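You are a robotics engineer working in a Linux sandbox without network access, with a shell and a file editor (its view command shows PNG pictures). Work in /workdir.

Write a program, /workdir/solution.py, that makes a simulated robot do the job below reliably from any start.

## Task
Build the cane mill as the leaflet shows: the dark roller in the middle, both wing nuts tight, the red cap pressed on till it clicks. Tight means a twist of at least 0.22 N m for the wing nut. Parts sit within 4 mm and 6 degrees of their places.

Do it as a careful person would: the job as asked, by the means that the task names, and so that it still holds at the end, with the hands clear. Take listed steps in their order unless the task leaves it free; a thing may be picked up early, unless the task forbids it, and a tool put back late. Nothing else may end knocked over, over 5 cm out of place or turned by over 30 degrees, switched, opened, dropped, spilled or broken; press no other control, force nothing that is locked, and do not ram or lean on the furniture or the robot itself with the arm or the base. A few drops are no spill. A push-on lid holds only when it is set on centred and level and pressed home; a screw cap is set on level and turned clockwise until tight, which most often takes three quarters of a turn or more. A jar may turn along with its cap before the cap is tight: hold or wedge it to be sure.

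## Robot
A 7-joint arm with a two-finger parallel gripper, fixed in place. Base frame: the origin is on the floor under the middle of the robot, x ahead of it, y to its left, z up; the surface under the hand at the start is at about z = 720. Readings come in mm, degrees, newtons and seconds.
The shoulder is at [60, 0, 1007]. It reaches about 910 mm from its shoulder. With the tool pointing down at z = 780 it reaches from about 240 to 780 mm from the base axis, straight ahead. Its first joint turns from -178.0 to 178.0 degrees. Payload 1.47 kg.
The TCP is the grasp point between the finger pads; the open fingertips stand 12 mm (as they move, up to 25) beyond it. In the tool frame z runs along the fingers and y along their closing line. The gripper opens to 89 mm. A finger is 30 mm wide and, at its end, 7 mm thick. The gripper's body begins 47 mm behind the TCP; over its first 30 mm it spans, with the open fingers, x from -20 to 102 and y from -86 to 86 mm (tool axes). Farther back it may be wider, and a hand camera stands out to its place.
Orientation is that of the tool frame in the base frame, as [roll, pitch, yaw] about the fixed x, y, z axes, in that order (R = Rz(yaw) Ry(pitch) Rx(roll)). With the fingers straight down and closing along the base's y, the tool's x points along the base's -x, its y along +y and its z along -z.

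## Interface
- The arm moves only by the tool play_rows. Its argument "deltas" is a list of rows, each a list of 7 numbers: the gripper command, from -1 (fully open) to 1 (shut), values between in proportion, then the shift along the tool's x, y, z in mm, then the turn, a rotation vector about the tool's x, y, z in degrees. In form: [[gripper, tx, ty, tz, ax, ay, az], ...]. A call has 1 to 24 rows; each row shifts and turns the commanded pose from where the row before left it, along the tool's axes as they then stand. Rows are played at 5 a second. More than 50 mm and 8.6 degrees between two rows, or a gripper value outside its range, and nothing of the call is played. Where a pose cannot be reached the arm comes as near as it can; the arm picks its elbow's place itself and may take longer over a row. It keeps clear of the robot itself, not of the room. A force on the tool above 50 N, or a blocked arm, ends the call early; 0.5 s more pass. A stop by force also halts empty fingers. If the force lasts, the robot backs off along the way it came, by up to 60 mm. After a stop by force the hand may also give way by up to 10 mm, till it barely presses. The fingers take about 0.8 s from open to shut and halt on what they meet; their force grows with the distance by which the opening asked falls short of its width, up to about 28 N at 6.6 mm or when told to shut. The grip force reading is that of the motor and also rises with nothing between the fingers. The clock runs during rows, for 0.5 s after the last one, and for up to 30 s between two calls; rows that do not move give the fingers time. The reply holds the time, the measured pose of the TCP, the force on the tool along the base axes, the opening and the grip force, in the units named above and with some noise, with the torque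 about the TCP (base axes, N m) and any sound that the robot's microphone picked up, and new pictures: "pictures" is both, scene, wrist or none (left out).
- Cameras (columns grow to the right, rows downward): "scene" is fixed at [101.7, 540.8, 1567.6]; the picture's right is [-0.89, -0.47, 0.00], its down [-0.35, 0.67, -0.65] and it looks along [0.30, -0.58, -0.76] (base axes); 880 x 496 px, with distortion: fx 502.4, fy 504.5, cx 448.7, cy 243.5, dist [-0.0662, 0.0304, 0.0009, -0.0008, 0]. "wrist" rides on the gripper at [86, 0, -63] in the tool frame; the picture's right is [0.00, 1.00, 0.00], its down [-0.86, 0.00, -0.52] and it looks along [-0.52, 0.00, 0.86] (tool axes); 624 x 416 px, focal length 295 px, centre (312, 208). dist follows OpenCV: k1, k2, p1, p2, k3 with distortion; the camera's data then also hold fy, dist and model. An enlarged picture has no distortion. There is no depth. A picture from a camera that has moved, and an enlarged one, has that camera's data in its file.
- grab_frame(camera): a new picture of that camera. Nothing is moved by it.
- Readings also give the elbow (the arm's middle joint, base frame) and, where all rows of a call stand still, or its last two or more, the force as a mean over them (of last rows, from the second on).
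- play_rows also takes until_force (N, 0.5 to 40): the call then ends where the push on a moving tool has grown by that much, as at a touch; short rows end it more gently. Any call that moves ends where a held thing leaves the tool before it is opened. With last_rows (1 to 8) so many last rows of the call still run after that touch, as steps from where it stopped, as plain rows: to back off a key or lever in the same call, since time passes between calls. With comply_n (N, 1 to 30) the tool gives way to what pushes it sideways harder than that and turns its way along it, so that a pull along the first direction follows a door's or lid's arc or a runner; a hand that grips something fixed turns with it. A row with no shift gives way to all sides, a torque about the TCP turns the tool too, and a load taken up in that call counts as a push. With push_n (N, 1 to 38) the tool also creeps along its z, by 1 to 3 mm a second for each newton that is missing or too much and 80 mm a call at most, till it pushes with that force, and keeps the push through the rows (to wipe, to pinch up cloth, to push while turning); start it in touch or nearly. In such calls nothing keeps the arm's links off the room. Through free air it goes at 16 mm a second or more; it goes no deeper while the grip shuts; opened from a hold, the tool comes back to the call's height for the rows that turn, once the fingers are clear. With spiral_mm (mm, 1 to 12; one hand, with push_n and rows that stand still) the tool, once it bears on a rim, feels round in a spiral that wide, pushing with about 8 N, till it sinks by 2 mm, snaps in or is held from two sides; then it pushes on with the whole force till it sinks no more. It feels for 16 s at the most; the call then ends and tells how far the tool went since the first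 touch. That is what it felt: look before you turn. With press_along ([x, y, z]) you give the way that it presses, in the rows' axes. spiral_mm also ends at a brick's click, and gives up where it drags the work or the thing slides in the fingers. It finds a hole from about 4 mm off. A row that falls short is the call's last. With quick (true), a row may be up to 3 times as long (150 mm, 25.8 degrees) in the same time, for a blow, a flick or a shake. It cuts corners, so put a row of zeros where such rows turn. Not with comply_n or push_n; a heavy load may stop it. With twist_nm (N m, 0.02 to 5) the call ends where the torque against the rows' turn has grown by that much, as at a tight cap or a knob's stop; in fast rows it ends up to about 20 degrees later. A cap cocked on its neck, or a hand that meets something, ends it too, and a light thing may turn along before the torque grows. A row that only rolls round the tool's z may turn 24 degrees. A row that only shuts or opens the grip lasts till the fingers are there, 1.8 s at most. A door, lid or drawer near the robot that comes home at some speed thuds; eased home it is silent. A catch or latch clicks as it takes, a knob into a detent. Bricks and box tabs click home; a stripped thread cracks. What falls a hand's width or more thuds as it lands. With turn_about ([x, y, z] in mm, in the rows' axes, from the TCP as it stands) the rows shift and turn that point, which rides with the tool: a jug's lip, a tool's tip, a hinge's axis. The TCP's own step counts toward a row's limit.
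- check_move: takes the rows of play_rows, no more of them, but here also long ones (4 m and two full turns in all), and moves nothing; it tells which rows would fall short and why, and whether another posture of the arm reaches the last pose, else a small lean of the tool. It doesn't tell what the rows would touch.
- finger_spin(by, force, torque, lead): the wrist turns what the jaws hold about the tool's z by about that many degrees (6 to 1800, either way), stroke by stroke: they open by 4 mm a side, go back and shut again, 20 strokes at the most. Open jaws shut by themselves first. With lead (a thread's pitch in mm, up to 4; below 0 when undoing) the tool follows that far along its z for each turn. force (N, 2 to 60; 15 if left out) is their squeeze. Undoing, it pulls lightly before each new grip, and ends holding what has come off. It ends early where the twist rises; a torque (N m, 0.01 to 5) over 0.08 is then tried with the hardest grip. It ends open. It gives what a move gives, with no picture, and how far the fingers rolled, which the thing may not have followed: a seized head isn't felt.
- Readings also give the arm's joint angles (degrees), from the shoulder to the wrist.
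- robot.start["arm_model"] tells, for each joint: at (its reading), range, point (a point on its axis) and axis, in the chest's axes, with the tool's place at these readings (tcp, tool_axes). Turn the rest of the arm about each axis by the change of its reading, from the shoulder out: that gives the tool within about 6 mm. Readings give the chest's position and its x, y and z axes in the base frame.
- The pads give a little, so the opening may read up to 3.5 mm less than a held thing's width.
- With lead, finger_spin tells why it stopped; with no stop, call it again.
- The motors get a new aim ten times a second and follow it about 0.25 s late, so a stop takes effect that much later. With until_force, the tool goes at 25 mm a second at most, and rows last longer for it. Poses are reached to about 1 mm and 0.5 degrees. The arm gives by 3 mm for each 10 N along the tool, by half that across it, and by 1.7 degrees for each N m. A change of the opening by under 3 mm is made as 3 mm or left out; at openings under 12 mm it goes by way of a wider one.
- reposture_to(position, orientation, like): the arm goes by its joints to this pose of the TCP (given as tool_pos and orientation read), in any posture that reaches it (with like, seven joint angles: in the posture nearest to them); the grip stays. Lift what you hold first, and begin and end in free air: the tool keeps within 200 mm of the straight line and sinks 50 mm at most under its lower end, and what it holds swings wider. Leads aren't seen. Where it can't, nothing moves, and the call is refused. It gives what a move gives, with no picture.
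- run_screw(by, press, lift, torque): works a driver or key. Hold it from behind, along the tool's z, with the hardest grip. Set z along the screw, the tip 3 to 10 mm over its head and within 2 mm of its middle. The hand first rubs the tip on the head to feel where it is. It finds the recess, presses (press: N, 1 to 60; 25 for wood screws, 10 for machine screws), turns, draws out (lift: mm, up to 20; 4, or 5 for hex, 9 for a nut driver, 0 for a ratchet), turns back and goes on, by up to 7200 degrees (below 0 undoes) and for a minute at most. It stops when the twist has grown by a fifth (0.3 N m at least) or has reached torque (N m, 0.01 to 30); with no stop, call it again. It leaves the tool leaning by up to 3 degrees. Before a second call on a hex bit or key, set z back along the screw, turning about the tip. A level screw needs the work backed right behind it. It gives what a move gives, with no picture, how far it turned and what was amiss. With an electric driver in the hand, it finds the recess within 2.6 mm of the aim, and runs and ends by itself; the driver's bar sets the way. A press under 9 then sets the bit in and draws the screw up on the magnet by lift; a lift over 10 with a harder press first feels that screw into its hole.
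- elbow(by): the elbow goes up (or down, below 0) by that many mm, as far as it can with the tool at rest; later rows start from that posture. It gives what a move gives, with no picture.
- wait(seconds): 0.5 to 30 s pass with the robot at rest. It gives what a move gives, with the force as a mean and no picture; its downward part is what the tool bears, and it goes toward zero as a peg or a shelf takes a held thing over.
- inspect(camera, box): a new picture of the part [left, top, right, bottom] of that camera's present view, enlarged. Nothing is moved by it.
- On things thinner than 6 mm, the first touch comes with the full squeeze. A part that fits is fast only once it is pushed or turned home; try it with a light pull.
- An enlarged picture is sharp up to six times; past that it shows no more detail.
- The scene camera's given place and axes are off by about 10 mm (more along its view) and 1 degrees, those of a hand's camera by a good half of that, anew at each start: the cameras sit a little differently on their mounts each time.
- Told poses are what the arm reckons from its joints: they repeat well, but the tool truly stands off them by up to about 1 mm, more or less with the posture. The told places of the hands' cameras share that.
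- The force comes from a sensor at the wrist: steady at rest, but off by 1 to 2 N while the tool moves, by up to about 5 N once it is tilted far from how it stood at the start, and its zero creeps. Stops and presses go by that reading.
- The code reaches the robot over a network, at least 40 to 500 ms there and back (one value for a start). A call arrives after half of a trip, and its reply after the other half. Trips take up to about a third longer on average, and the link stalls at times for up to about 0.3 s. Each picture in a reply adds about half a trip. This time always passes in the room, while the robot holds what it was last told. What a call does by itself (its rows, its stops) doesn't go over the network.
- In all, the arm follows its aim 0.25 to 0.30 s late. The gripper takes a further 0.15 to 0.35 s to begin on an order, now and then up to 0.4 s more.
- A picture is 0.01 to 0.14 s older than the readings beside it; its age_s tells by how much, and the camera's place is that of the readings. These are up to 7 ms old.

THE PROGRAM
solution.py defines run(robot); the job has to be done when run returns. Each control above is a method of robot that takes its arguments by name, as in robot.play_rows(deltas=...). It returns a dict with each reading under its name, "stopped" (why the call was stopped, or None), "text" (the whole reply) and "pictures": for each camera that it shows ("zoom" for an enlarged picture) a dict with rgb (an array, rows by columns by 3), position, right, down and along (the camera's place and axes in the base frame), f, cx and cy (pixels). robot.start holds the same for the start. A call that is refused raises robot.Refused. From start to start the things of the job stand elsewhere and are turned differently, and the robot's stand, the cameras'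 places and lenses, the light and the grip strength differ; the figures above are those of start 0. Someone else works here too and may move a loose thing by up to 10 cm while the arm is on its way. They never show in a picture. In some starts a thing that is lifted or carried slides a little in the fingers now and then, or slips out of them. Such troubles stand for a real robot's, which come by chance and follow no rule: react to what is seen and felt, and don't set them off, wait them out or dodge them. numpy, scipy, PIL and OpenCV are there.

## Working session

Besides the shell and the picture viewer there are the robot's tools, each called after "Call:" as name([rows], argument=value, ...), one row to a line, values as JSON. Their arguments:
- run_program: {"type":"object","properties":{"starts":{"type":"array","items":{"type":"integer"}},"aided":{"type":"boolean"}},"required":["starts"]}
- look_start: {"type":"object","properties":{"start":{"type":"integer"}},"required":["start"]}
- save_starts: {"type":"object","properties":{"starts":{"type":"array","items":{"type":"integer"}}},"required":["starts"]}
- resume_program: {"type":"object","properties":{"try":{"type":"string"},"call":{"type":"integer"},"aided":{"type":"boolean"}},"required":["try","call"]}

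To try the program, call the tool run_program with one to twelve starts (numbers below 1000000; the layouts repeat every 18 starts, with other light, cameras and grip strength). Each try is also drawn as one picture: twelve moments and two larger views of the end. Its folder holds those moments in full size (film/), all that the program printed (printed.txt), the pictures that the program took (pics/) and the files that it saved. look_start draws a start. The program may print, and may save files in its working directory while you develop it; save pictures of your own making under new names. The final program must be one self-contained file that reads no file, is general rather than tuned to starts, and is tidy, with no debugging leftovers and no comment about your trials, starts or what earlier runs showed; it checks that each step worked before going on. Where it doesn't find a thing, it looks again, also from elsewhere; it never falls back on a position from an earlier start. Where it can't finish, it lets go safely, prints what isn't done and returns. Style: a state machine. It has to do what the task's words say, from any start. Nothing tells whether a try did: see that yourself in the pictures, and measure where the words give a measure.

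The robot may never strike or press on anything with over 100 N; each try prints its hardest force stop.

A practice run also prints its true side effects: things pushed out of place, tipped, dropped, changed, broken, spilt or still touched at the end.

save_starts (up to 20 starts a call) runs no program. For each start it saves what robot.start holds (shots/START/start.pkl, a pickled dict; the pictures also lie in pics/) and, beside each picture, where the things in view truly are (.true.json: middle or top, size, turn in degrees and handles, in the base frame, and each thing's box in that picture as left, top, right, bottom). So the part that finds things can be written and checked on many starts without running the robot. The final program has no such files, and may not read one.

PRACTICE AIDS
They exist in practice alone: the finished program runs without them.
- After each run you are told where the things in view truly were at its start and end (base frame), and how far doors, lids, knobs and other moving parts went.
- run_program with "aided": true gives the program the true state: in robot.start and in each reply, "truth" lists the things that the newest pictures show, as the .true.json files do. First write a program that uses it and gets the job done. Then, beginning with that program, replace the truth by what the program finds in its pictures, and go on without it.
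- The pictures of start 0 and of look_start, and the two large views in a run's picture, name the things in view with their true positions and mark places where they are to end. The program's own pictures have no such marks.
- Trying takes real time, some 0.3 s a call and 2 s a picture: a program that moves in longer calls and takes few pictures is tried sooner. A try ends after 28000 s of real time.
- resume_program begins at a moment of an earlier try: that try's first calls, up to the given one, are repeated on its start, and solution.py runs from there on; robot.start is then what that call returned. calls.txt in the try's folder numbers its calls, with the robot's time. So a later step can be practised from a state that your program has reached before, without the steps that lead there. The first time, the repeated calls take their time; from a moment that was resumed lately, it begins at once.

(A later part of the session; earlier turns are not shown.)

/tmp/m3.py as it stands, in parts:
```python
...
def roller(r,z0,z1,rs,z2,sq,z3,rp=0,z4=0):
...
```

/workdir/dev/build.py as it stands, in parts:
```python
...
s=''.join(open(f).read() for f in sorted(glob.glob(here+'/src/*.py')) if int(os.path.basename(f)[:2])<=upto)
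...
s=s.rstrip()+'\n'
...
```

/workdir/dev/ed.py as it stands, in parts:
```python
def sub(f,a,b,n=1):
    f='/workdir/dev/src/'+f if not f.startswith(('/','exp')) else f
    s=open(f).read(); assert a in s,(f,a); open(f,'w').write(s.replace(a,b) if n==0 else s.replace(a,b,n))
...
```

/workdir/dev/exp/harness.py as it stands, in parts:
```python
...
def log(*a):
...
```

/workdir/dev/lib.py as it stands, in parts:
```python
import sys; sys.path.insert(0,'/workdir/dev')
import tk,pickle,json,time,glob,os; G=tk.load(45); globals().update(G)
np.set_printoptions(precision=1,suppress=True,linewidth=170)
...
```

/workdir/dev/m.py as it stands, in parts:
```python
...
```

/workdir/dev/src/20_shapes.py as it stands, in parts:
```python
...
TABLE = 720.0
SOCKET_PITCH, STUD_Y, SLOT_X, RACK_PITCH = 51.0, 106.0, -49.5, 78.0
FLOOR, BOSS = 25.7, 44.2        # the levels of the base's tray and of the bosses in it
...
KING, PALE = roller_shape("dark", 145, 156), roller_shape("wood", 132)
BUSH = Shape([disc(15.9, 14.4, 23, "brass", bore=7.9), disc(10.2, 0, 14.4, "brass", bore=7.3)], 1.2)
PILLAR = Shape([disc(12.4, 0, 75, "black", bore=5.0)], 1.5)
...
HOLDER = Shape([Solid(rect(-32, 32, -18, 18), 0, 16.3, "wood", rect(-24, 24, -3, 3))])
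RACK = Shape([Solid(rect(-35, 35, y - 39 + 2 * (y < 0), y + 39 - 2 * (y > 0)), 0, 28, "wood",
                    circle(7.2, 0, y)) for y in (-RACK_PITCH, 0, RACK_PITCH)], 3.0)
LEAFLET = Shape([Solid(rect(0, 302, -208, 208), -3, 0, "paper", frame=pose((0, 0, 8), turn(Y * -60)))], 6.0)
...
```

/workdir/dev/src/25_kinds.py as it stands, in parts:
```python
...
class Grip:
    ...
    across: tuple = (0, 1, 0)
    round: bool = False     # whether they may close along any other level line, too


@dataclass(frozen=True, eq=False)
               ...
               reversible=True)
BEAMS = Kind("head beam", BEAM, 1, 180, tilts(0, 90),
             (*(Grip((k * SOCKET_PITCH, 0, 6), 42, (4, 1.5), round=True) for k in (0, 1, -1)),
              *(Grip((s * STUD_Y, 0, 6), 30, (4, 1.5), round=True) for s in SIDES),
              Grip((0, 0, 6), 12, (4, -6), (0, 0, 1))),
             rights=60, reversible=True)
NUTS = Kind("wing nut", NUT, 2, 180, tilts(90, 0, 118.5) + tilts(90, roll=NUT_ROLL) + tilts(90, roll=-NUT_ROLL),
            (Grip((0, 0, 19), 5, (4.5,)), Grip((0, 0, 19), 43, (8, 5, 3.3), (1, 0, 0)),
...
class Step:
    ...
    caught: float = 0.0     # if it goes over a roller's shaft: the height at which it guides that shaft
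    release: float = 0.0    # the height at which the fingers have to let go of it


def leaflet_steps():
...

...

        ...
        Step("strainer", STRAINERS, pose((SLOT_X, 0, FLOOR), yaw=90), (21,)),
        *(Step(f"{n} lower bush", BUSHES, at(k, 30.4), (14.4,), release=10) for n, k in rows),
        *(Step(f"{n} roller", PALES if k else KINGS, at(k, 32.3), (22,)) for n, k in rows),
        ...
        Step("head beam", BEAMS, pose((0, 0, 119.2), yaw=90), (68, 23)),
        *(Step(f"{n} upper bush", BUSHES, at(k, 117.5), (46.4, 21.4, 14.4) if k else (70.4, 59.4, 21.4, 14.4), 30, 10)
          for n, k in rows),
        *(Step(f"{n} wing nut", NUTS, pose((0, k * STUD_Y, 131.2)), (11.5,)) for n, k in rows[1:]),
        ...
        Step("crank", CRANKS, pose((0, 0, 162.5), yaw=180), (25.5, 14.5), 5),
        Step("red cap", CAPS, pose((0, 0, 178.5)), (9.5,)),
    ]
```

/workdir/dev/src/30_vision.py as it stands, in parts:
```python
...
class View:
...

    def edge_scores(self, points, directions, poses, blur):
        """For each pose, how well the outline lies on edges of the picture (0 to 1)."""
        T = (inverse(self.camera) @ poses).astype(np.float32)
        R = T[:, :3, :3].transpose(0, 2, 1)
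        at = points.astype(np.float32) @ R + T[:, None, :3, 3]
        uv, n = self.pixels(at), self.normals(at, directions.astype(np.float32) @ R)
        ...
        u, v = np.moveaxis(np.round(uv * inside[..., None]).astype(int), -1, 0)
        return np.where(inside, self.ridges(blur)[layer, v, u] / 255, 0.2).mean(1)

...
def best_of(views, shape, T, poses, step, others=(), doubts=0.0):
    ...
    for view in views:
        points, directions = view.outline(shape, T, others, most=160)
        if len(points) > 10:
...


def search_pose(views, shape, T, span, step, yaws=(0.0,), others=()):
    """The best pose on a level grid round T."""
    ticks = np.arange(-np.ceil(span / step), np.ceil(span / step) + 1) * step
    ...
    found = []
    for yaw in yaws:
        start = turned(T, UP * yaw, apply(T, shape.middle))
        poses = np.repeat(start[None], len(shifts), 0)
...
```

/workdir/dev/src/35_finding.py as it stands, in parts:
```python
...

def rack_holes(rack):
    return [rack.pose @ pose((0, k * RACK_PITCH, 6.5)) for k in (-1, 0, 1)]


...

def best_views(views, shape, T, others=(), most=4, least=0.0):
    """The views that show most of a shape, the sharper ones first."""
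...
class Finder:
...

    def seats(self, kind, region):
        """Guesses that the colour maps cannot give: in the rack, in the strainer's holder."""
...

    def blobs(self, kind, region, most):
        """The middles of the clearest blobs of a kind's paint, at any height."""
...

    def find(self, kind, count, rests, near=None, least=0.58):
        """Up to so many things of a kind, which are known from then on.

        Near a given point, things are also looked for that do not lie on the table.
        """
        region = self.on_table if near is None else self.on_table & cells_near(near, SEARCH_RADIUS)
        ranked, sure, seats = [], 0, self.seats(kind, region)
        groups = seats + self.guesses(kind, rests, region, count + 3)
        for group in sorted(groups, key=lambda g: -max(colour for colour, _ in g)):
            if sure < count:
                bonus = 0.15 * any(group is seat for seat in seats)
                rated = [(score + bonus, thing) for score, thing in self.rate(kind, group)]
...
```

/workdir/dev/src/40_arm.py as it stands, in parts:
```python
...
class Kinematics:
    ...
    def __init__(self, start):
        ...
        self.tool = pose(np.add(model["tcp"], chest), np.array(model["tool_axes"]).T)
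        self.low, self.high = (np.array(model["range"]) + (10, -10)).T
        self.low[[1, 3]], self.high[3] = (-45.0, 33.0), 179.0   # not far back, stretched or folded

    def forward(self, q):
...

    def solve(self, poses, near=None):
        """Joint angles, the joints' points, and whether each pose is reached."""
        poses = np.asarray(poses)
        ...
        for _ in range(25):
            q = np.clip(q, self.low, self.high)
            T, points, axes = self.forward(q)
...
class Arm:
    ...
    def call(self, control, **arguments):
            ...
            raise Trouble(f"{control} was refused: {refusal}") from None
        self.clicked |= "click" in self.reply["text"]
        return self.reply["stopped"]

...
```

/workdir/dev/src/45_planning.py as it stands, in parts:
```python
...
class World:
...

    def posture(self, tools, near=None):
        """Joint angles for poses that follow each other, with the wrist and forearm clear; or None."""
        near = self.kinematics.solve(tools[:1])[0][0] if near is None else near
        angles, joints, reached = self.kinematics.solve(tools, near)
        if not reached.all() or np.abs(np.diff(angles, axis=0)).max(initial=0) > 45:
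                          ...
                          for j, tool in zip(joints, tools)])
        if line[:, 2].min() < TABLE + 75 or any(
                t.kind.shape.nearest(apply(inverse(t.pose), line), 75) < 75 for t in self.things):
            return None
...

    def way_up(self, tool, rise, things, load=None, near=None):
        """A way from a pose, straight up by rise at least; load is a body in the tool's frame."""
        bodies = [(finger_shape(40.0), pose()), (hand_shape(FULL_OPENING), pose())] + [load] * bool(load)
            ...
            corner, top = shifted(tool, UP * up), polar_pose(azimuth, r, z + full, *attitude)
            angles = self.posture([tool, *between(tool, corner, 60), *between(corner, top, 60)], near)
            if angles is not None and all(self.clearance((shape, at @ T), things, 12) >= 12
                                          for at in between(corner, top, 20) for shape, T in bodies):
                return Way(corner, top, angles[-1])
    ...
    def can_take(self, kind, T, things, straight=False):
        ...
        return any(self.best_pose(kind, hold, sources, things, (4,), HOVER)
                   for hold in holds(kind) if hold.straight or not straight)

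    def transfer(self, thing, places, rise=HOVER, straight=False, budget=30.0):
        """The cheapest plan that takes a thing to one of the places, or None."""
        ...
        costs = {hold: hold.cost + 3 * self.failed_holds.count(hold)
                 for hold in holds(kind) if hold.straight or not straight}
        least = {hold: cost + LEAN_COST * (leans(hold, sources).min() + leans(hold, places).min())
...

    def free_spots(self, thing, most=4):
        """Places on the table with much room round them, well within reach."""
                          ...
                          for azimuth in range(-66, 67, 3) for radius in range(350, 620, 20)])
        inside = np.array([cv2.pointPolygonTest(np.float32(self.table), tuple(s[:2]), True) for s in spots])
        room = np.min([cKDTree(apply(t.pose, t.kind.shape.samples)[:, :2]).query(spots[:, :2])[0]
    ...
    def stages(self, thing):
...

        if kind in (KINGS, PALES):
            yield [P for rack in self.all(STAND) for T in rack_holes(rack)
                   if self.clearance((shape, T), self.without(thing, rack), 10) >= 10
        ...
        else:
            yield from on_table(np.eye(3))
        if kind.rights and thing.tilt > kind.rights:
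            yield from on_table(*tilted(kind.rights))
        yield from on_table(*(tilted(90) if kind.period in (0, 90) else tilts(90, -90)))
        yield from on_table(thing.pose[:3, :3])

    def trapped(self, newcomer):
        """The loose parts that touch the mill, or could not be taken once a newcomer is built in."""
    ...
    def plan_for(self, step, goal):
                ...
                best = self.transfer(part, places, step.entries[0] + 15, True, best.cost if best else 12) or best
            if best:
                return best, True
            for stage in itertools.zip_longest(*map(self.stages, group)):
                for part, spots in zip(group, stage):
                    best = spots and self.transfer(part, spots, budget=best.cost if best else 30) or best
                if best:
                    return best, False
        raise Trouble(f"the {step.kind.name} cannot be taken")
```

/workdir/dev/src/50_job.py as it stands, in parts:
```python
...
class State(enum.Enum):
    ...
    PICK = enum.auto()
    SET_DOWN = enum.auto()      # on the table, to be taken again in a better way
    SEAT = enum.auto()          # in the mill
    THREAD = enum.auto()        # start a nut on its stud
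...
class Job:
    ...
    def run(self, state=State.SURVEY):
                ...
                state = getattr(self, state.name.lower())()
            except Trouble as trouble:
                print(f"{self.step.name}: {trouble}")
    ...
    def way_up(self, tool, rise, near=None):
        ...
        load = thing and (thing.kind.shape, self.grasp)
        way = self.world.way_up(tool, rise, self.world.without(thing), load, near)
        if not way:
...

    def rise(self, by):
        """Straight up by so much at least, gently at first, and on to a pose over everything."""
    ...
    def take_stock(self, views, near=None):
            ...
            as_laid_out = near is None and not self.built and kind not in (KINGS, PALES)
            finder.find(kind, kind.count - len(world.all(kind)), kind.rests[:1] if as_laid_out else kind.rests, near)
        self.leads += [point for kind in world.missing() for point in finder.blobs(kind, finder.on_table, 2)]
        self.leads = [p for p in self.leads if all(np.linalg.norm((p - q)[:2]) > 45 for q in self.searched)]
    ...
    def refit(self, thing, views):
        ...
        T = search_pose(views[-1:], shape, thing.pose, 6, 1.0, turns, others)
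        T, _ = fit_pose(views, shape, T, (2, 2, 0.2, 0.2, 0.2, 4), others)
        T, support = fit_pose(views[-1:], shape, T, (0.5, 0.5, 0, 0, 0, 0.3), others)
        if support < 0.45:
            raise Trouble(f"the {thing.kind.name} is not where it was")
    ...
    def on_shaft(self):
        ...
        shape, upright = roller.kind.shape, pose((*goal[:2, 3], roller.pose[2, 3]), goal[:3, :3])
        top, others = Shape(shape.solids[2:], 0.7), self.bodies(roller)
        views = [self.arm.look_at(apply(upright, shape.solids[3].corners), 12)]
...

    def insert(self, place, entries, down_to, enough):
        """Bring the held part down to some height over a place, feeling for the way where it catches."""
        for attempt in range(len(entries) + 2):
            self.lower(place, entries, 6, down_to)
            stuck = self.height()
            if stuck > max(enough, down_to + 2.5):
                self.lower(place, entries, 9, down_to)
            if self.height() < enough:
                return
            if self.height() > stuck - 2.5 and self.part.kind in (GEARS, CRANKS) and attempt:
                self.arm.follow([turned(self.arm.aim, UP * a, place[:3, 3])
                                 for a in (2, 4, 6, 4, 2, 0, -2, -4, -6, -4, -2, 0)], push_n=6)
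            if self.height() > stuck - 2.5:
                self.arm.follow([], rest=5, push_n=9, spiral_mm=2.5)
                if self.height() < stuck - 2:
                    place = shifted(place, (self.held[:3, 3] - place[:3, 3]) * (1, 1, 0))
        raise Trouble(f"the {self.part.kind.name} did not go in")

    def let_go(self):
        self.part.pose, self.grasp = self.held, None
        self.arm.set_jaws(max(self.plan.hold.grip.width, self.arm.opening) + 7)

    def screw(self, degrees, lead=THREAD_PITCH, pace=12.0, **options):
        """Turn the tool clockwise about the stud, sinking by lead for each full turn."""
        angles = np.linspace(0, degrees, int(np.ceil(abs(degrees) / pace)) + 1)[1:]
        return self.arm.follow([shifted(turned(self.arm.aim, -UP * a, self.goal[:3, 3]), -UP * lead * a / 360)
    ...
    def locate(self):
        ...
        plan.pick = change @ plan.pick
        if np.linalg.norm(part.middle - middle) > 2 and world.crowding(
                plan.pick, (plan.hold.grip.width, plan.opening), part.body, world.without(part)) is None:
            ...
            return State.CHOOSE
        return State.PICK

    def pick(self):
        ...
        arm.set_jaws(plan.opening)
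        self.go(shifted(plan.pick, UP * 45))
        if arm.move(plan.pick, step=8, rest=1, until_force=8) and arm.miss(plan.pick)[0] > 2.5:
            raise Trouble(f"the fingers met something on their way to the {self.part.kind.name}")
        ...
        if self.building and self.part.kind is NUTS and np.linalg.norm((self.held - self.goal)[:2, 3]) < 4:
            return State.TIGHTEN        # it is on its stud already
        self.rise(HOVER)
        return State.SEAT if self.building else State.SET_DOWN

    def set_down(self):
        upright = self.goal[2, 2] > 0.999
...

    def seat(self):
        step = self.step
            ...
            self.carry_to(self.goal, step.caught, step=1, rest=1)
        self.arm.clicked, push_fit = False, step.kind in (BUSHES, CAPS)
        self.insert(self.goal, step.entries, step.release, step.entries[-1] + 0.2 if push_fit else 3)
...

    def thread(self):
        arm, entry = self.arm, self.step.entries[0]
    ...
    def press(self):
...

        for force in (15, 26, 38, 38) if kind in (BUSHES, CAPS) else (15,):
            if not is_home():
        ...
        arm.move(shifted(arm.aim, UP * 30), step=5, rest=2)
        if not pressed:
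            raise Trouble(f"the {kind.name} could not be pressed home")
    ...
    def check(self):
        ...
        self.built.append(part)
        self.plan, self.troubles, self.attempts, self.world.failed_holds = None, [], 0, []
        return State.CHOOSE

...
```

View /tmp/a.png

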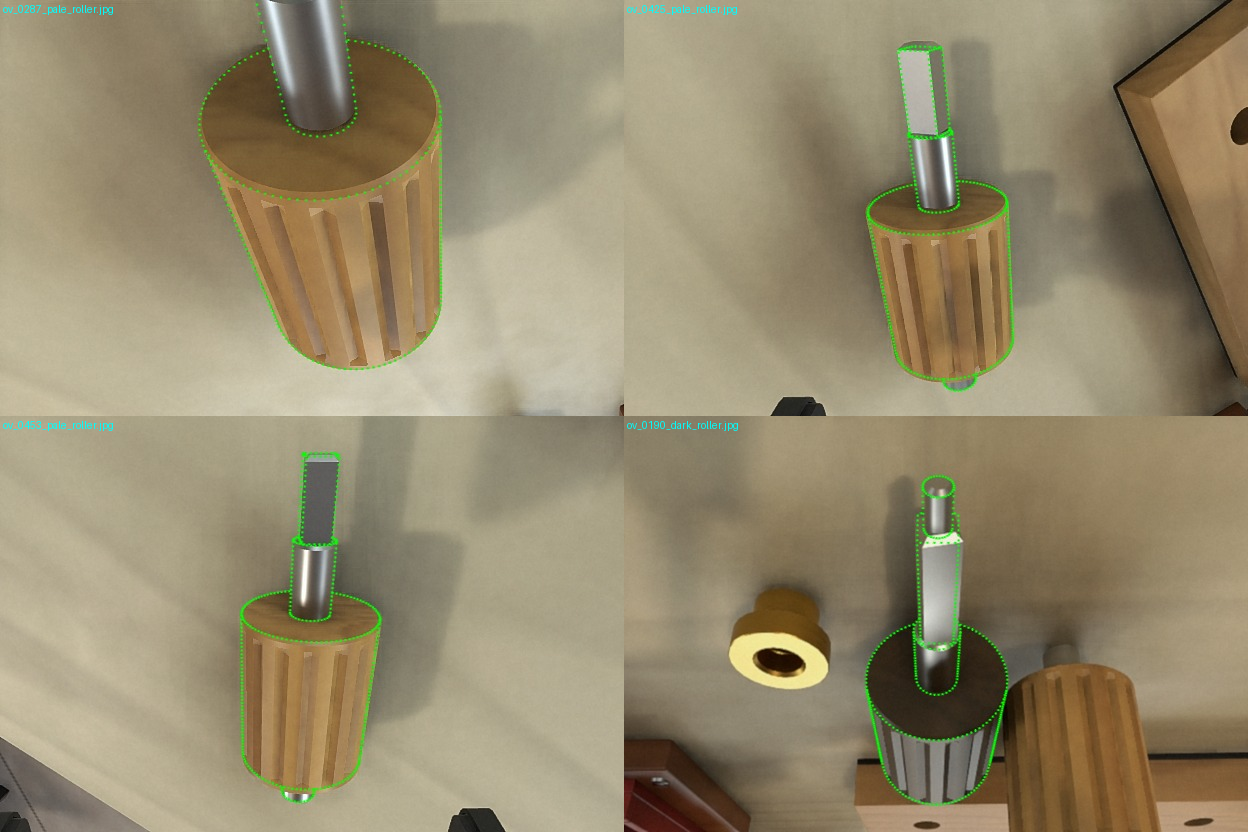

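```bash
cd /workdir/dev; rm -rf /tmp/src_v5; cp -r src /tmp/src_v5; python - <<'E'
import sys; sys.path.insert(0,'/workdir/dev')
from ed import *
f='25_kinds.py'
sub(f,'''    round: bool = False     # whether they may close along any other level line, too
''','''    round: bool = False     # whether they may close along any other level line, too
    lifts: bool = True      # else the part would swing out of them, and may only be slid
''')
between(f,'BEAMS = Kind','NUTS = Kind','''BEAMS = Kind("head beam", BEAM, 1, 180, tilts(0, 90),
             (Grip((0, 0, 6), 42, (4, 1.5), round=True), Grip((0, 0, 6), 12, (4, -6), (0, 0, 1)),
              *(Grip((s * STUD_Y, 0, 6), 30, (4, 1.5), round=True, lifts=False) for s in SIDES)),
             rights=60, reversible=True)
''')
sub(f,'''    release: float = 0.0    # the height at which the fingers have to let go of it
''','''    release: float = 0.0    # the height at which the fingers have to let go of it
    pressed: float = 0.0    # if it is a push fit: the height from which it can be pressed home
''')
sub(f,'(14.4,), release=10)','(14.4,), 0, 10, 14.6)')
sub(f,'''        *(Step(f"{n} upper bush", BUSHES, at(k, 117.5), (46.4, 21.4, 14.4) if k else (70.4, 59.4, 21.4, 14.4), 30, 10)
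          for n, k in rows),''','''        *(Step(f"{n} upper bush", BUSHES, at(k, 117.5), (*((46.4,) if k else (70.4, 59.4)), 21.4, 14.4),
               30, 10, 14.6) for n, k in rows),''')
sub(f,'Step("red cap", CAPS, pose((0, 0, 178.5)), (9.5,)),','Step("red cap", CAPS, pose((0, 0, 180.8)), (7.5,), pressed=6.5),')

f='30_vision.py'
sub(f,'''    def edge_scores(self, points, directions, poses, blur):
        """For each pose, how well the outline lies on edges of the picture (0 to 1)."""''','''    def edge_scores(self, points, directions, poses, blur):
        """For each pose, how well the outline lies on edges of the picture (0 to 1).

        Edges that only slide along themselves from pose to pose tell nothing, and count for little.
        """''')
sub(f,'''        return np.where(inside, self.ridges(blur)[layer, v, u] / 255, 0.2).mean(1)''','''        telling = np.minimum(np.sum((uv - uv.mean(0)) * n, -1).std(0) / blur, 1) + 0.05
        return np.where(inside, self.ridges(blur)[layer, v, u] / 255, 0.2) @ telling / telling.sum()''')
sub(f,'view.outline(shape, T, others, most=160)','view.outline(shape, T, others, most=200)')
sub(f,'''def search_pose(views, shape, T, span, step, yaws=(0.0,), others=()):
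    """The best pose on a level grid round T."""''','''def search_pose(views, shape, T, span, step, turns=(0.0,), others=(), axis=UP):
    """The best pose on a level grid round T, turned about an axis by one of some angles."""''')
sub(f,'''    for yaw in yaws:
        start = turned(T, UP * yaw, apply(T, shape.middle))''','''    for angle in turns:
        start = turned(T, axis * angle, apply(T, shape.middle))''')

f='20_shapes.py'
sub(f,'''BUSH = Shape(''','''SHAFTS = {roller: Shape(roller.solids[2:], 0.7) for roller in (KING, PALE)}
BUSH = Shape(''')
sub(f,'''RACK = Shape([Solid(rect(-35, 35, y - 39 + 2 * (y < 0), y + 39 - 2 * (y > 0)), 0, 28, "wood",
                    circle(7.2, 0, y)) for y in (-RACK_PITCH, 0, RACK_PITCH)], 3.0)''','''RACK = Shape([Solid(rect(-35, 35, y - 39 + 2 * (y < 0), y + 39 - 2 * (y > 0)), 0, 28, "wood",
                    circle(7.2, 0, y)) for y in (-78, 0, 78)], 3.0)''')
sub(f,'SOCKET_PITCH, STUD_Y, SLOT_X, RACK_PITCH = 51.0, 106.0, -49.5, 78.0','SOCKET_PITCH, STUD_Y, SLOT_X = 51.0, 106.0, -49.5')

f='35_finding.py'
between(f,'def rack_holes','def best_views','')
between(f,'    def seats(self','    def blobs(self','')
sub(f,'def find(self, kind, count, rests, near=None, least=0.58):','def find(self, kind, count, rests, near=None, seats=(), least=0.58):')
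sub(f,'''        Near a given point, things are also looked for that do not lie on the table.
''','''        Near a given point, things are also looked for that do not lie on the table.
        Seats are poses off the table that are likely for other reasons.
''')
between(f,'        ranked, sure, seats = [], 0','            if sure < count:','''        seats = [*seats, *(t.pose @ pose(UP * 4.6) for t in self.known if t.kind is BLOCK and kind is STRAINERS)]
        seats = [[(1.0, T)] for T in seats if (region & cells_near(T[:2, 3], 20)).any()]
        groups, ranked, sure = seats + self.guesses(kind, rests, region, count + 3), [], 0
        for group in sorted(groups, key=lambda g: -max(colour for colour, _ in g)):
''')
sub(f,'bonus = 0.15 * any(','bonus = 0.1 * any(')

f='40_arm.py'
sub(f,'''        self.low, self.high = (np.array(model["range"]) + (10, -10)).T
        self.low[[1, 3]], self.high[3] = (-45.0, 33.0), 179.0   # not far back, stretched or folded
''','''        self.low, self.high = (np.array(model["range"]) + (2, -2)).T
        self.low[[1, 3]] = -53, 25      # not leaning far back, nor stretched
''')
sub(f,'''    def solve(self, poses, near=None):
        """Joint angles, the joints' points, and whether each pose is reached."""''','''    def solve(self, poses, near=None, margin=1.0):
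        """Joint angles, the joints' points, and whether each pose is reached, off the joints' ends."""''')
sub(f,'q = np.clip(q, self.low, self.high)','q = np.clip(q, self.low + 8 * margin, self.high - 8 * margin * (np.arange(7) != 3))')
sub(f,'''        self.clicked |= "click" in self.reply["text"]
''','''        heard = self.reply["text"].partition("heard:")[2].partition("\\n")[0]
        self.clicked |= "click" in heard or "snap" in heard
''')

f='45_planning.py'
sub(f,'def posture(self, tools, near=None):','def posture(self, tools, near, margin):')
sub(f,'self.kinematics.solve(tools, near)','self.kinematics.solve(tools, near, margin)')
sub(f,'''        if line[:, 2].min() < TABLE + 75 or any(
                t.kind.shape.nearest(apply(inverse(t.pose), line), 75) < 75 for t in self.things):''','''        room = 65 + 10 * margin
        if line[:, 2].min() < TABLE + room or any(
                t.kind.shape.nearest(apply(inverse(t.pose), line), room) < room for t in self.things):''')
sub(f,'''    def way_up(self, tool, rise, things, load=None, near=None):
        """A way from a pose, straight up by rise at least; load is a body in the tool's frame."""''','''    def way_up(self, tool, rise, things, load=None, near=None, margin=1.0):
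        """A way from a pose, straight up by rise at least; load is a body in the tool's frame.

        Plans keep a margin, which may be given up when they are carried out.
        """''')
sub(f,'*between(corner, top, 60)], near)','*between(corner, top, 60)], near, margin)')
sub(f,'''all(self.clearance((shape, at @ T), things, 12) >= 12
''','''all(self.clearance((shape, at @ T), things, 12) >= 7 + 5 * margin
''')
sub(f,'''                   for hold in holds(kind) if hold.straight or not straight)

    def transfer''','''                   for hold in holds(kind) if (hold.straight if straight else hold.grip.lifts))

    def transfer''')
sub(f,'''                 for hold in holds(kind) if hold.straight or not straight}''','''                 for hold in holds(kind) if (hold.straight if straight else hold.grip.lifts)}''')
sub(f,'''    def free_spots(self''','''    def slide(self, thing):
        """A plan that slides a thing along the table to where it can be lifted, or None."""
        kind, others = thing.kind, self.without(thing)
        sources, room = np.array(copies(thing.pose, kind.period)), self.clearance(thing.body, others, 6) - 1
        picks = [(hold, self.best_pose(kind, hold, sources, others, (8, 4), HOVER)) for hold in holds(kind)
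                 if not hold.grip.lifts and not hold.tool[0, 2] and hold not in self.failed_holds]
        picks = sorted(((hold, *pick) for hold, pick in picks if pick), key=lambda p: p[0].cost + p[1])[:6]
        for distance, (x, y) in itertools.product((30, 60, 100, 150) if picks else (), circle(1, sides=12)):
            path = [np.array([x, y, 0]) * d for d in range(10, distance + 1, 10)]
            bodies = [(kind.shape, shifted(thing.pose, d)) for d in path]
            if (min(self.clearance(body, others, 6) for body in bodies) > room
                    and self.from_edge(thing.middle + path[-1]) > 50 and self.can_take(kind, bodies[-1][1], others)):
                for hold, cost, tool, opening in picks:
                    if self.way_up(shifted(tool, path[-1]), HOVER, others) and None not in (
                            self.crowding(shifted(tool, d), (hold.grip.width, opening), body, others)
                            for d, body in zip(path, bodies)):
                        return Plan(thing, hold, tool, opening, shifted(tool, path[-1]), cost)
        return None

    def from_edge(self, point):
        return cv2.pointPolygonTest(np.float32(self.table), tuple(point[:2]), True)

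    def free_spots(self''')
sub(f,'np.array([cv2.pointPolygonTest(np.float32(self.table), tuple(s[:2]), True) for s in spots])','np.array([self.from_edge(spot) for spot in spots])')
between(f,'        if kind in (KINGS, PALES):\n            yield','        if kind.rights and','''        yield from on_table(np.eye(3))
        for holder in self.all(BLOCK):      # the flat strainer is easier to take off the holder's top
            top = heights(holder.body)[1]
            if kind is STRAINERS and thing.middle[2] < top - 3:
                yield [resting(shape, holder.pose[:3, :3] @ turn(UP * yaw) @ R, *holder.middle[:2], top)
                       for yaw in range(0, 360, 90) for R in tilts(90, -90)]
''')
sub(f,'''                if best:
                    return best, False
        raise''','''                if best:
                    return best, False
            for part in group:
                best = best or self.slide(part)
            if best:
                return best, False
        raise''')

f='50_job.py'
sub(f,'''    SET_DOWN = enum.auto()      # on the table, to be taken again in a better way
''','''    SLIDE = enum.auto()         # along the table, out of a tight place
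    SET_DOWN = enum.auto()      # on the table, to be taken again in a better way
''')
sub(f,'except Trouble as trouble:','except (Trouble, ValueError) as trouble:')
between(f,'        way = self.world.way_up(tool, rise, self','    def rise(self','''        for margin in (1.0, 0.0):
            way = self.world.way_up(tool, rise, self.world.without(thing), load, near, margin)
            if way:
                return way
        raise Trouble("there is no free way for the arm")

''')
sub(f,'''            finder.find(kind, kind.count - len(world.all(kind)), kind.rests[:1] if as_laid_out else kind.rests, near)
''','''            seats = [self.goal] if self.building and kind is self.step.kind else []
            finder.find(kind, kind.count - len(world.all(kind)), kind.rests[:1] if as_laid_out else kind.rests,
                        near, seats)
''')
between(f,'        T, _ = fit_pose(views, shape, T, (2, 2, 0.2','        if support < 0.45:','''        T, support = fit_pose(views, shape, T, (2, 2, 0.2, 0.2, 0.2, 4), others)
        ray = unit(views[-1].camera[:3, 3] - thing.middle)
        for lift in (0, 6, 12) if support < 0.8 else ():        # it may be perched on something
            perched = fit_pose(views, shape, shifted(T, ray * lift), (3, 3, 3, 4, 4, 4), others, reach=3)
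            if perched[1] > support + 0.04:
                best, support = perched
''' if 0 else '''        fits = [fit_pose(views, shape, T, (2, 2, 0.2, 0.2, 0.2, 4), others)]
        for lift in (0, 6, 12) if fits[0][1] < 0.8 else ():     # it may be perched on something
            start = shifted(T, unit(views[-1].camera[:3, 3] - thing.middle) * lift)
            perched, support = fit_pose(views, shape, start, (3, 3, 3, 4, 4, 4), others, reach=3)
            fits.append((perched, support - 0.05))
        T = max(fits, key=lambda fit: fit[1])[0]
        if shape in SHAFTS:
            T = search_pose(views, SHAFTS[shape], T, 1, 0.5, range(-45, 45, 3), others, axis=T[:3, 2])
        T, support = fit_pose(views[-1:], shape, T, (0.5, 0.5, 0, 0, 0, 0.3), others)
''')
sub(f,'top, others = Shape(shape.solids[2:], 0.7), self.bodies(roller)','top, others = SHAFTS[shape], self.bodies(roller)')
between(f,'    def insert(self','    def let_go','''    def insert(self, place, entries, down_to, enough):
        """Bring the held part down to some height over a place, feeling for the way where it catches."""
        arm = self.arm
        for attempt in range(len(entries) + 3):
            self.lower(place, entries, 6, down_to)
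            stuck = self.height()
            if stuck > max(enough, down_to + 2.5):
                self.lower(place, entries, 9, down_to)
            if self.height() < enough:
                return
            down = (arm.aim[:3, :3].T @ -UP).tolist()
            if self.height() > stuck - 2.5 and self.part.kind in (GEARS, CRANKS) and attempt:
                arm.follow([turned(arm.aim, UP * a, place[:3, 3]) for a in (2, 4, 6, 4, 2, 0, -2, -4, -6, -4, -2, 0)],
                           push_n=6, press_along=down)
            if self.height() > stuck - 2.5:
                arm.follow([], rest=5, push_n=9, spiral_mm=2.5, press_along=down)
                aside = (self.held[:3, 3] - place[:3, 3]) * (1, 1, 0)
                if np.linalg.norm(aside) > 5:
                    break
                if self.height() < stuck - 2:
                    place = shifted(place, aside)
        if self.height() > enough:
            raise Trouble(f"the {self.part.kind.name} did not go in")

''')
between(f,'        if np.linalg.norm(part.middle - middle) > 2 and','        return State.PICK','''        if np.linalg.norm(part.middle - middle) + np.linalg.norm(turn_of(change[:3, :3])) / 2 > 3:
            source = plan.pick @ inverse(plan.hold.tool)
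            pick = world.best_pose(part.kind, plan.hold, source[None], world.without(part), (8, 4), HOVER)
            if not pick or not plan.hold.grip.lifts:
                self.rise(0)
                return State.CHOOSE
            plan.opening = pick[2]
''')
sub(f,'''        self.go(shifted(plan.pick, UP * 45))
''','''        self.go(shifted(plan.pick, UP * HOVER))
''')
sub(f,'''            return State.TIGHTEN        # it is on its stud already
''','''            return State.TIGHTEN        # it is on its stud already
        if not grip.lifts:
            return State.SLIDE
''')
between(f,'    def set_down(self','    def seat(self','''    def slide(self):
        self.go(shifted(self.arm.aim, (self.plan.drop - self.arm.aim)[:3, 3] * (1, 1, 0)), step=5, until_force=10)
        self.let_go()
        self.rise(HOVER)
        return State.CHOOSE

    def set_down(self):
        self.come_over(self.plan.drop, 20, HOVER)
        self.refit_grasp()
        self.carry_to(self.goal, 8)
        self.lower(self.goal, (), 3)
        self.let_go()
        self.rise(HOVER)
        if self.part.tilt < 5:
            self.part.pose = resting(self.part.kind.shape, self.goal[:3, :3], *self.part.middle[:2])
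            return State.CHOOSE
        self.forget(self.part)          # it may have rolled or tipped
        return State.SEARCH

''')
between(f,'        self.arm.clicked, push_fit','    def thread(self','''        self.arm.clicked = False
        self.insert(self.goal, step.entries, step.release, step.pressed or 3)
        self.let_go()
        return State.PRESS if step.pressed else State.CHECK

''')
between(f,'        for force in (15, 26, 38, 38)','        if not pressed:','''        for force in (15, 26, 38, 38) if self.step.pressed else (15,):
            if not is_home():
                arm.follow([], rest=12, push_n=force, comply_n=2)
        for _ in range(5 if self.step.pressed else 0):      # on up to the arm's own limit
            if is_home() or arm.move(shifted(arm.aim, -UP * 2), step=1, rest=5):
                break
        pressed = arm.clicked if kind is CAPS else arm.tool[2, 3] - home[2, 3] < 2.8
        arm.move(shifted(arm.aim, UP * (25 + GIVE * abs(arm.force[2]))), step=5, rest=2)
''')
sub(f,'''        self.plan, self.troubles, self.attempts, self.world.failed_holds = None, [], 0, []
''','''        self.plan, self.building, self.troubles, self.attempts = None, False, [], 0
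        self.world.failed_holds = []
''')
E
python build.py; ls /workdir/runs/026_start34/pics | grep -E "^0(6|7|8)" | tr '\n' ' '; grep -n "heard" /workdir/runs/026_start21/calls.txt | head -3
```

```text
2071 lines
060_zoom.json 060_zoom.png 061_zoom.json 061_zoom.png 065_zoom.json 065_zoom.png 066_zoom.json 066_zoom.png 070_wrist.json 070_wrist.png 071_zoom.json 071_zoom.png 074_zoom.json 074_zoom.png 085_zoom.json 085_zoom.png 
```

```bash
cd /workdir/dev; cat >> lib.py <<'E'
def pic_view(run,call,he,opening):
    d=glob.glob(f'/workdir/runs/{run}*')[0]
    calls=[int(l.split()[0]) for l in open(d+'/calls.txt') if l.split() and l.split()[0].isdigit() and l.split()[3] in('inspect','grab_frame')]
    files=sorted((f for f in glob.glob(d+'/pics/*.png') if int(os.path.basename(f).split('_')[0])>0),key=lambda f:int(os.path.basename(f).split('_')[0]))
    assert len(calls)==len(files),(len(calls),len(files))
    f=files[calls.index(call)]; j=json.load(open(f[:-3]+'json')); j['rgb']=cv2.imread(f)[...,::-1].copy()
    return View(j,he,opening)
def snap_before(run,call):
    d=glob.glob(f'/workdir/runs/{run}*')[0]
    n=max(n for n in (int(os.path.basename(f)[5:-4]) for f in glob.glob(d+'/snap_*.pkl')) if n<=call)
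    return pickle.load(open(f'{d}/snap_{n}.pkl','rb'))
def fake_job(d):
    j=Job.__new__(Job); j.world=world_of(d); j.mill=j.world.all(MILL)[0]; j.hue=d['hue']; j.steps=leaflet_steps(); j.built=[j.world.things[i] for i in d['built']]; return j
def draw(view,shape,T,others=(),name='/tmp/o.jpg'):
    im=view.rgb.copy(); p,_=view.outline(shape,T,others,most=3000)
    for u in view.project(apply(T,p)): cv2.circle(im,(int(u[0]*16),int(u[1]*16)),9,(0,255,0),-1,cv2.LINE_AA,4)
    cv2.imwrite(name,im[...,::-1])
E
sed -i 's/G=tk.load(45)/G=tk.load(50)/' lib.py; cat > /tmp/t.py <<'E'
exec(open('/workdir/dev/lib.py').read())
import types
for run,c1,c2,kind,at in (('026_start22',165,168,KINGS,(436,347)),('026_start22',325,328,PALES,(349,404)),('026_start20',284,287,PALES,(440,475)),('026_start20',422,425,PALES,(495,450)),('026_start22',187,190,KINGS,(332,356))):
    d=snap_before(run,c1); j=fake_job(d); t=min(j.world.all(kind),key=lambda t:np.linalg.norm(t.middle[:2]-at))
    V=[pic_view(run,c,d['he'],88.8) for c in (c1,c2)]; m=t.middle; t0=time.time()
    ch=j.refit(t,V); print(m,t.middle,round(t.tilt,1),turn_of(ch[:3,:3]),fit_pose(V,*t.body,(.1,.1,0,0,0,0),j.bodies(t))[1],round(time.time()-t0,1)); draw(V[1],*t.body,name=f'/tmp/o{c2}.jpg')
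for run,c in (('026_start34',74),('026_start34',88),('026_start34',102),('026_start34',142)):
    d=snap_before(run,c); j=fake_job(d); t=j.world.all(STRAINERS)[0]; v=pic_view(run,c,d['he'],4.0); h=holds(STRAINERS)[0]
    j.arm=types.SimpleNamespace(look_at=lambda *a:v,tool=v.tool); j.plan=Plan(t,h,None,0,None,0); j.grasp=inverse(h.tool); j.refit_grasp()
    ch=j.grasp@h.tool; print(c,apply(j.grasp,(0,0,0))-apply(inverse(h.tool),(0,0,0)),turn_of(ch[:3,:3])); 
draw(v,*t.body,name='/tmp/o999.jpg')
E
python /tmp/t.py; python m.py 3 '/tmp/o[0-9]*.jpg'
```

```text
[436.  346.2 798. ] [435.9 346.8 804.8] 0.3 [-0.2 -0.2  1.3] 0.8316158355668534 1.3Traceback (most recent call last):
  File "/tmp/t.py", line 5, in <module>
    V=[pic_view(run,c,d['he'],88.8) for c in (c1,c2)]; m=t.middle; t0=time.time()
       ~~~~~~~~^^^^^^^^^^^^^^^^^^^^
  File "<string>", line 19, in pic_view
ValueError: 328 is not in list
```

View /tmp/a.png

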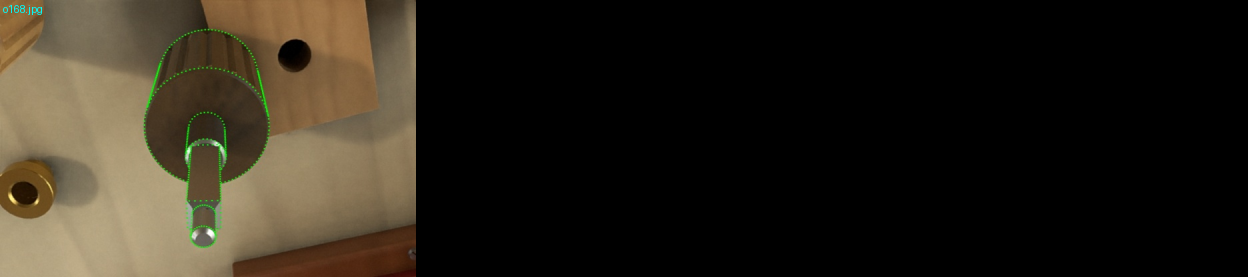

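```bash
cd /workdir/dev; python - <<'E'
s=open('lib.py').read()
s=s.replace("    calls=[int(l.split()[0]) for l in open(d+'/calls.txt')","    call-=sum(1 for l in open(d+'/log.txt') if 'REFUSED' in l and int(l.split()[0])<call)\n    calls=[int(l.split()[0]) for l in open(d+'/calls.txt')")
open('lib.py','w').write(s)
E
python /tmp/t.py; python m.py 3 '/tmp/o[0-9]*.jpg'
```

```text
[436.  346.2 798. ] [435.9 346.8 804.8] 0.3 [-0.2 -0.2  1.3] 0.8316158355668534 1.2
[348.6 403.9 786. ] [348.8 404.4 786.2] 0.3 [-0.2  0.3 43.9] 0.8406056183007743 1.1
[440.5 475.5 744. ] [440.2 476.7 743.9] 90.0 [ -6.2 -23.2  -1. ] 0.6421766707286742 0.9
[495.2 449.7 741.2] [495.5 449.2 742.8] 91.1 [-0.4  1.5 -0.3] 0.630129616811456 0.9
[332.3 356.  744. ] [333.6 356.7 744.1] 89.8 [-9.   0.4 -0.1] 0.5844095519610814 1.0
74 [-4.  -0.  -0.3] [ 0.1 -8.1  0. ]
88 [ 0.2  0.  -1. ] [-0.1  0.1 -0. ]
102 [-4.3 -0.1 -0.5] [ 0.1 -8.2  0. ]
142 [ 0.1 -0.  -1.1] [ 0.1  0.3 -0.1]
```

View /tmp/a.png

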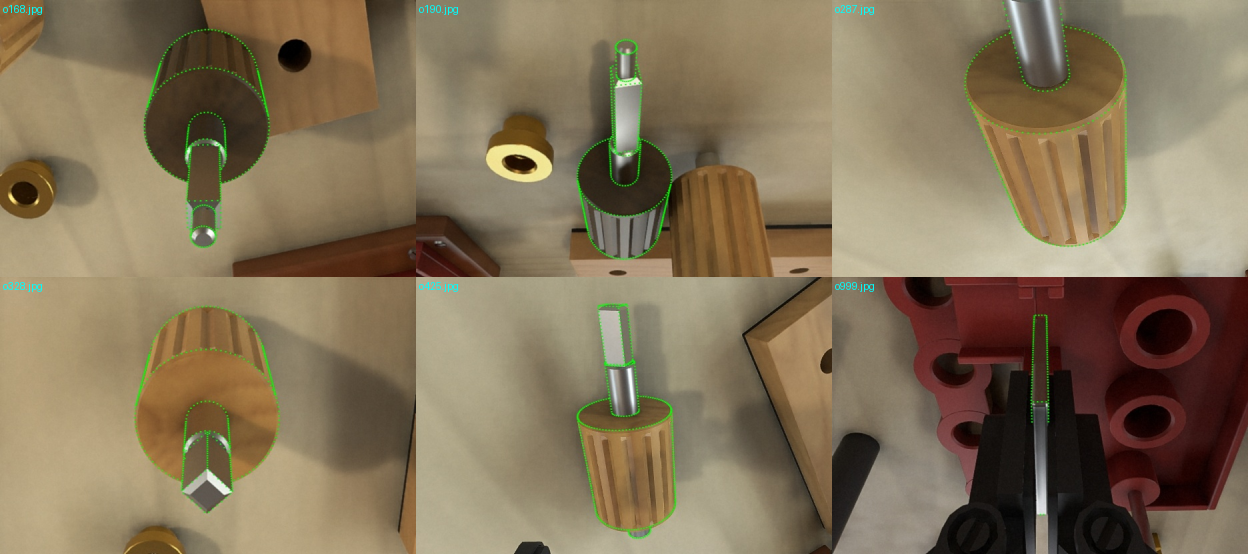

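```bash
cd /workdir/dev; python - <<'E'
import sys; sys.path.insert(0,'/workdir/dev')
from ed import *
f='50_job.py'
between(f,'        down, at = unit(np.cross','        if support < 0.4:\n            raise Trouble(f"the {self.part.kind.name} was not seen in the hand','''        aside, at = unit(np.cross(across, -UP)), apply(T, grip.at)
        down, swings = np.cross(aside, across), np.arange(-4, 5) * min(5, 120 / shape.radius)
        slips = np.array(list(itertools.product(range(-2, 3), range(-1, 14), swings)))
        poses = [shifted(turned(T, across * angle, at), aside * a + down * d) for a, d, angle in slips]
        T = best_of(views, shape, T, poses, 1.0, others, np.sqrt(np.abs(slips)) @ (0.06, 0.02, 0.03))[1]
        T, support = fit_pose(views, shape, T, (0.3, 1, 0.3, 0.3, 0.5, 3 if grip.round else 0.5), others,
                              axes=np.c_[aside, across, down], about=at)
''')
E
cat > /tmp/t.py <<'E'
exec(open('/workdir/dev/lib.py').read())
import types
for run,c in (('026_start34',74),('026_start34',88),('026_start34',102),('026_start34',142),('026_start21',74),('026_start22',74),('026_start33',74),('026_start20',74)):
    c=[int(os.path.basename(f)[3:7]) for f in sorted(glob.glob(f'/workdir/runs/{run}/ov_*strainer*'))][1] if '34' not in run else c
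    d=snap_before(run,c); j=fake_job(d); t=j.world.all(STRAINERS)[0]; v=pic_view(run,c,d['he'],4.0); h=holds(STRAINERS)[0]
    j.arm=types.SimpleNamespace(look_at=lambda *a:v,tool=v.tool); j.plan=Plan(t,h,None,0,None,0); j.grasp=inverse(h.tool); j.refit_grasp()
    ch=j.grasp@h.tool; print(run,c,apply(j.grasp,(0,0,0))-apply(inverse(h.tool),(0,0,0)),turn_of(ch[:3,:3])); 
    draw(v,*t.body,name=f'/tmp/o{run}{c}.jpg')
E
rm /tmp/o[0-9]*.jpg; python /tmp/t.py; python - <<'E'
import cv2,glob,numpy as np
cv2.imwrite('/tmp/a.png',np.hstack([cv2.resize(cv2.imread(f)[:,272:352],None,fx=2,fy=2) for f in sorted(glob.glob('/tmp/o0*.jpg'))]))
E
```

```text
026_start34 74 [-2.2 -0.  -0.3] [ 0.1 -0.2 -0. ]
026_start34 88 [ 0.2  0.  -1. ] [-0.1  0.1 -0. ]
026_start34 102 [-4.3 -0.1 -0.5] [ 0.1 -8.2  0. ]
026_start34 142 [-1.9 -0.1 -0. ] [ 0.2  0.2 -0. ]
026_start21 74 [-0.1  0.1 -1.1] [-0.1  0.  -0.6]
026_start22 74 [-1.9 -0.1 -0.1] [0.1 0.2 0. ]
026_start33 74 [-2.  -0.  -0.1] [ 0. -0. -0.]
026_start20 74 [ 0.  -0.1 -1.1] [ 0.1  0.3 -0. ]
```

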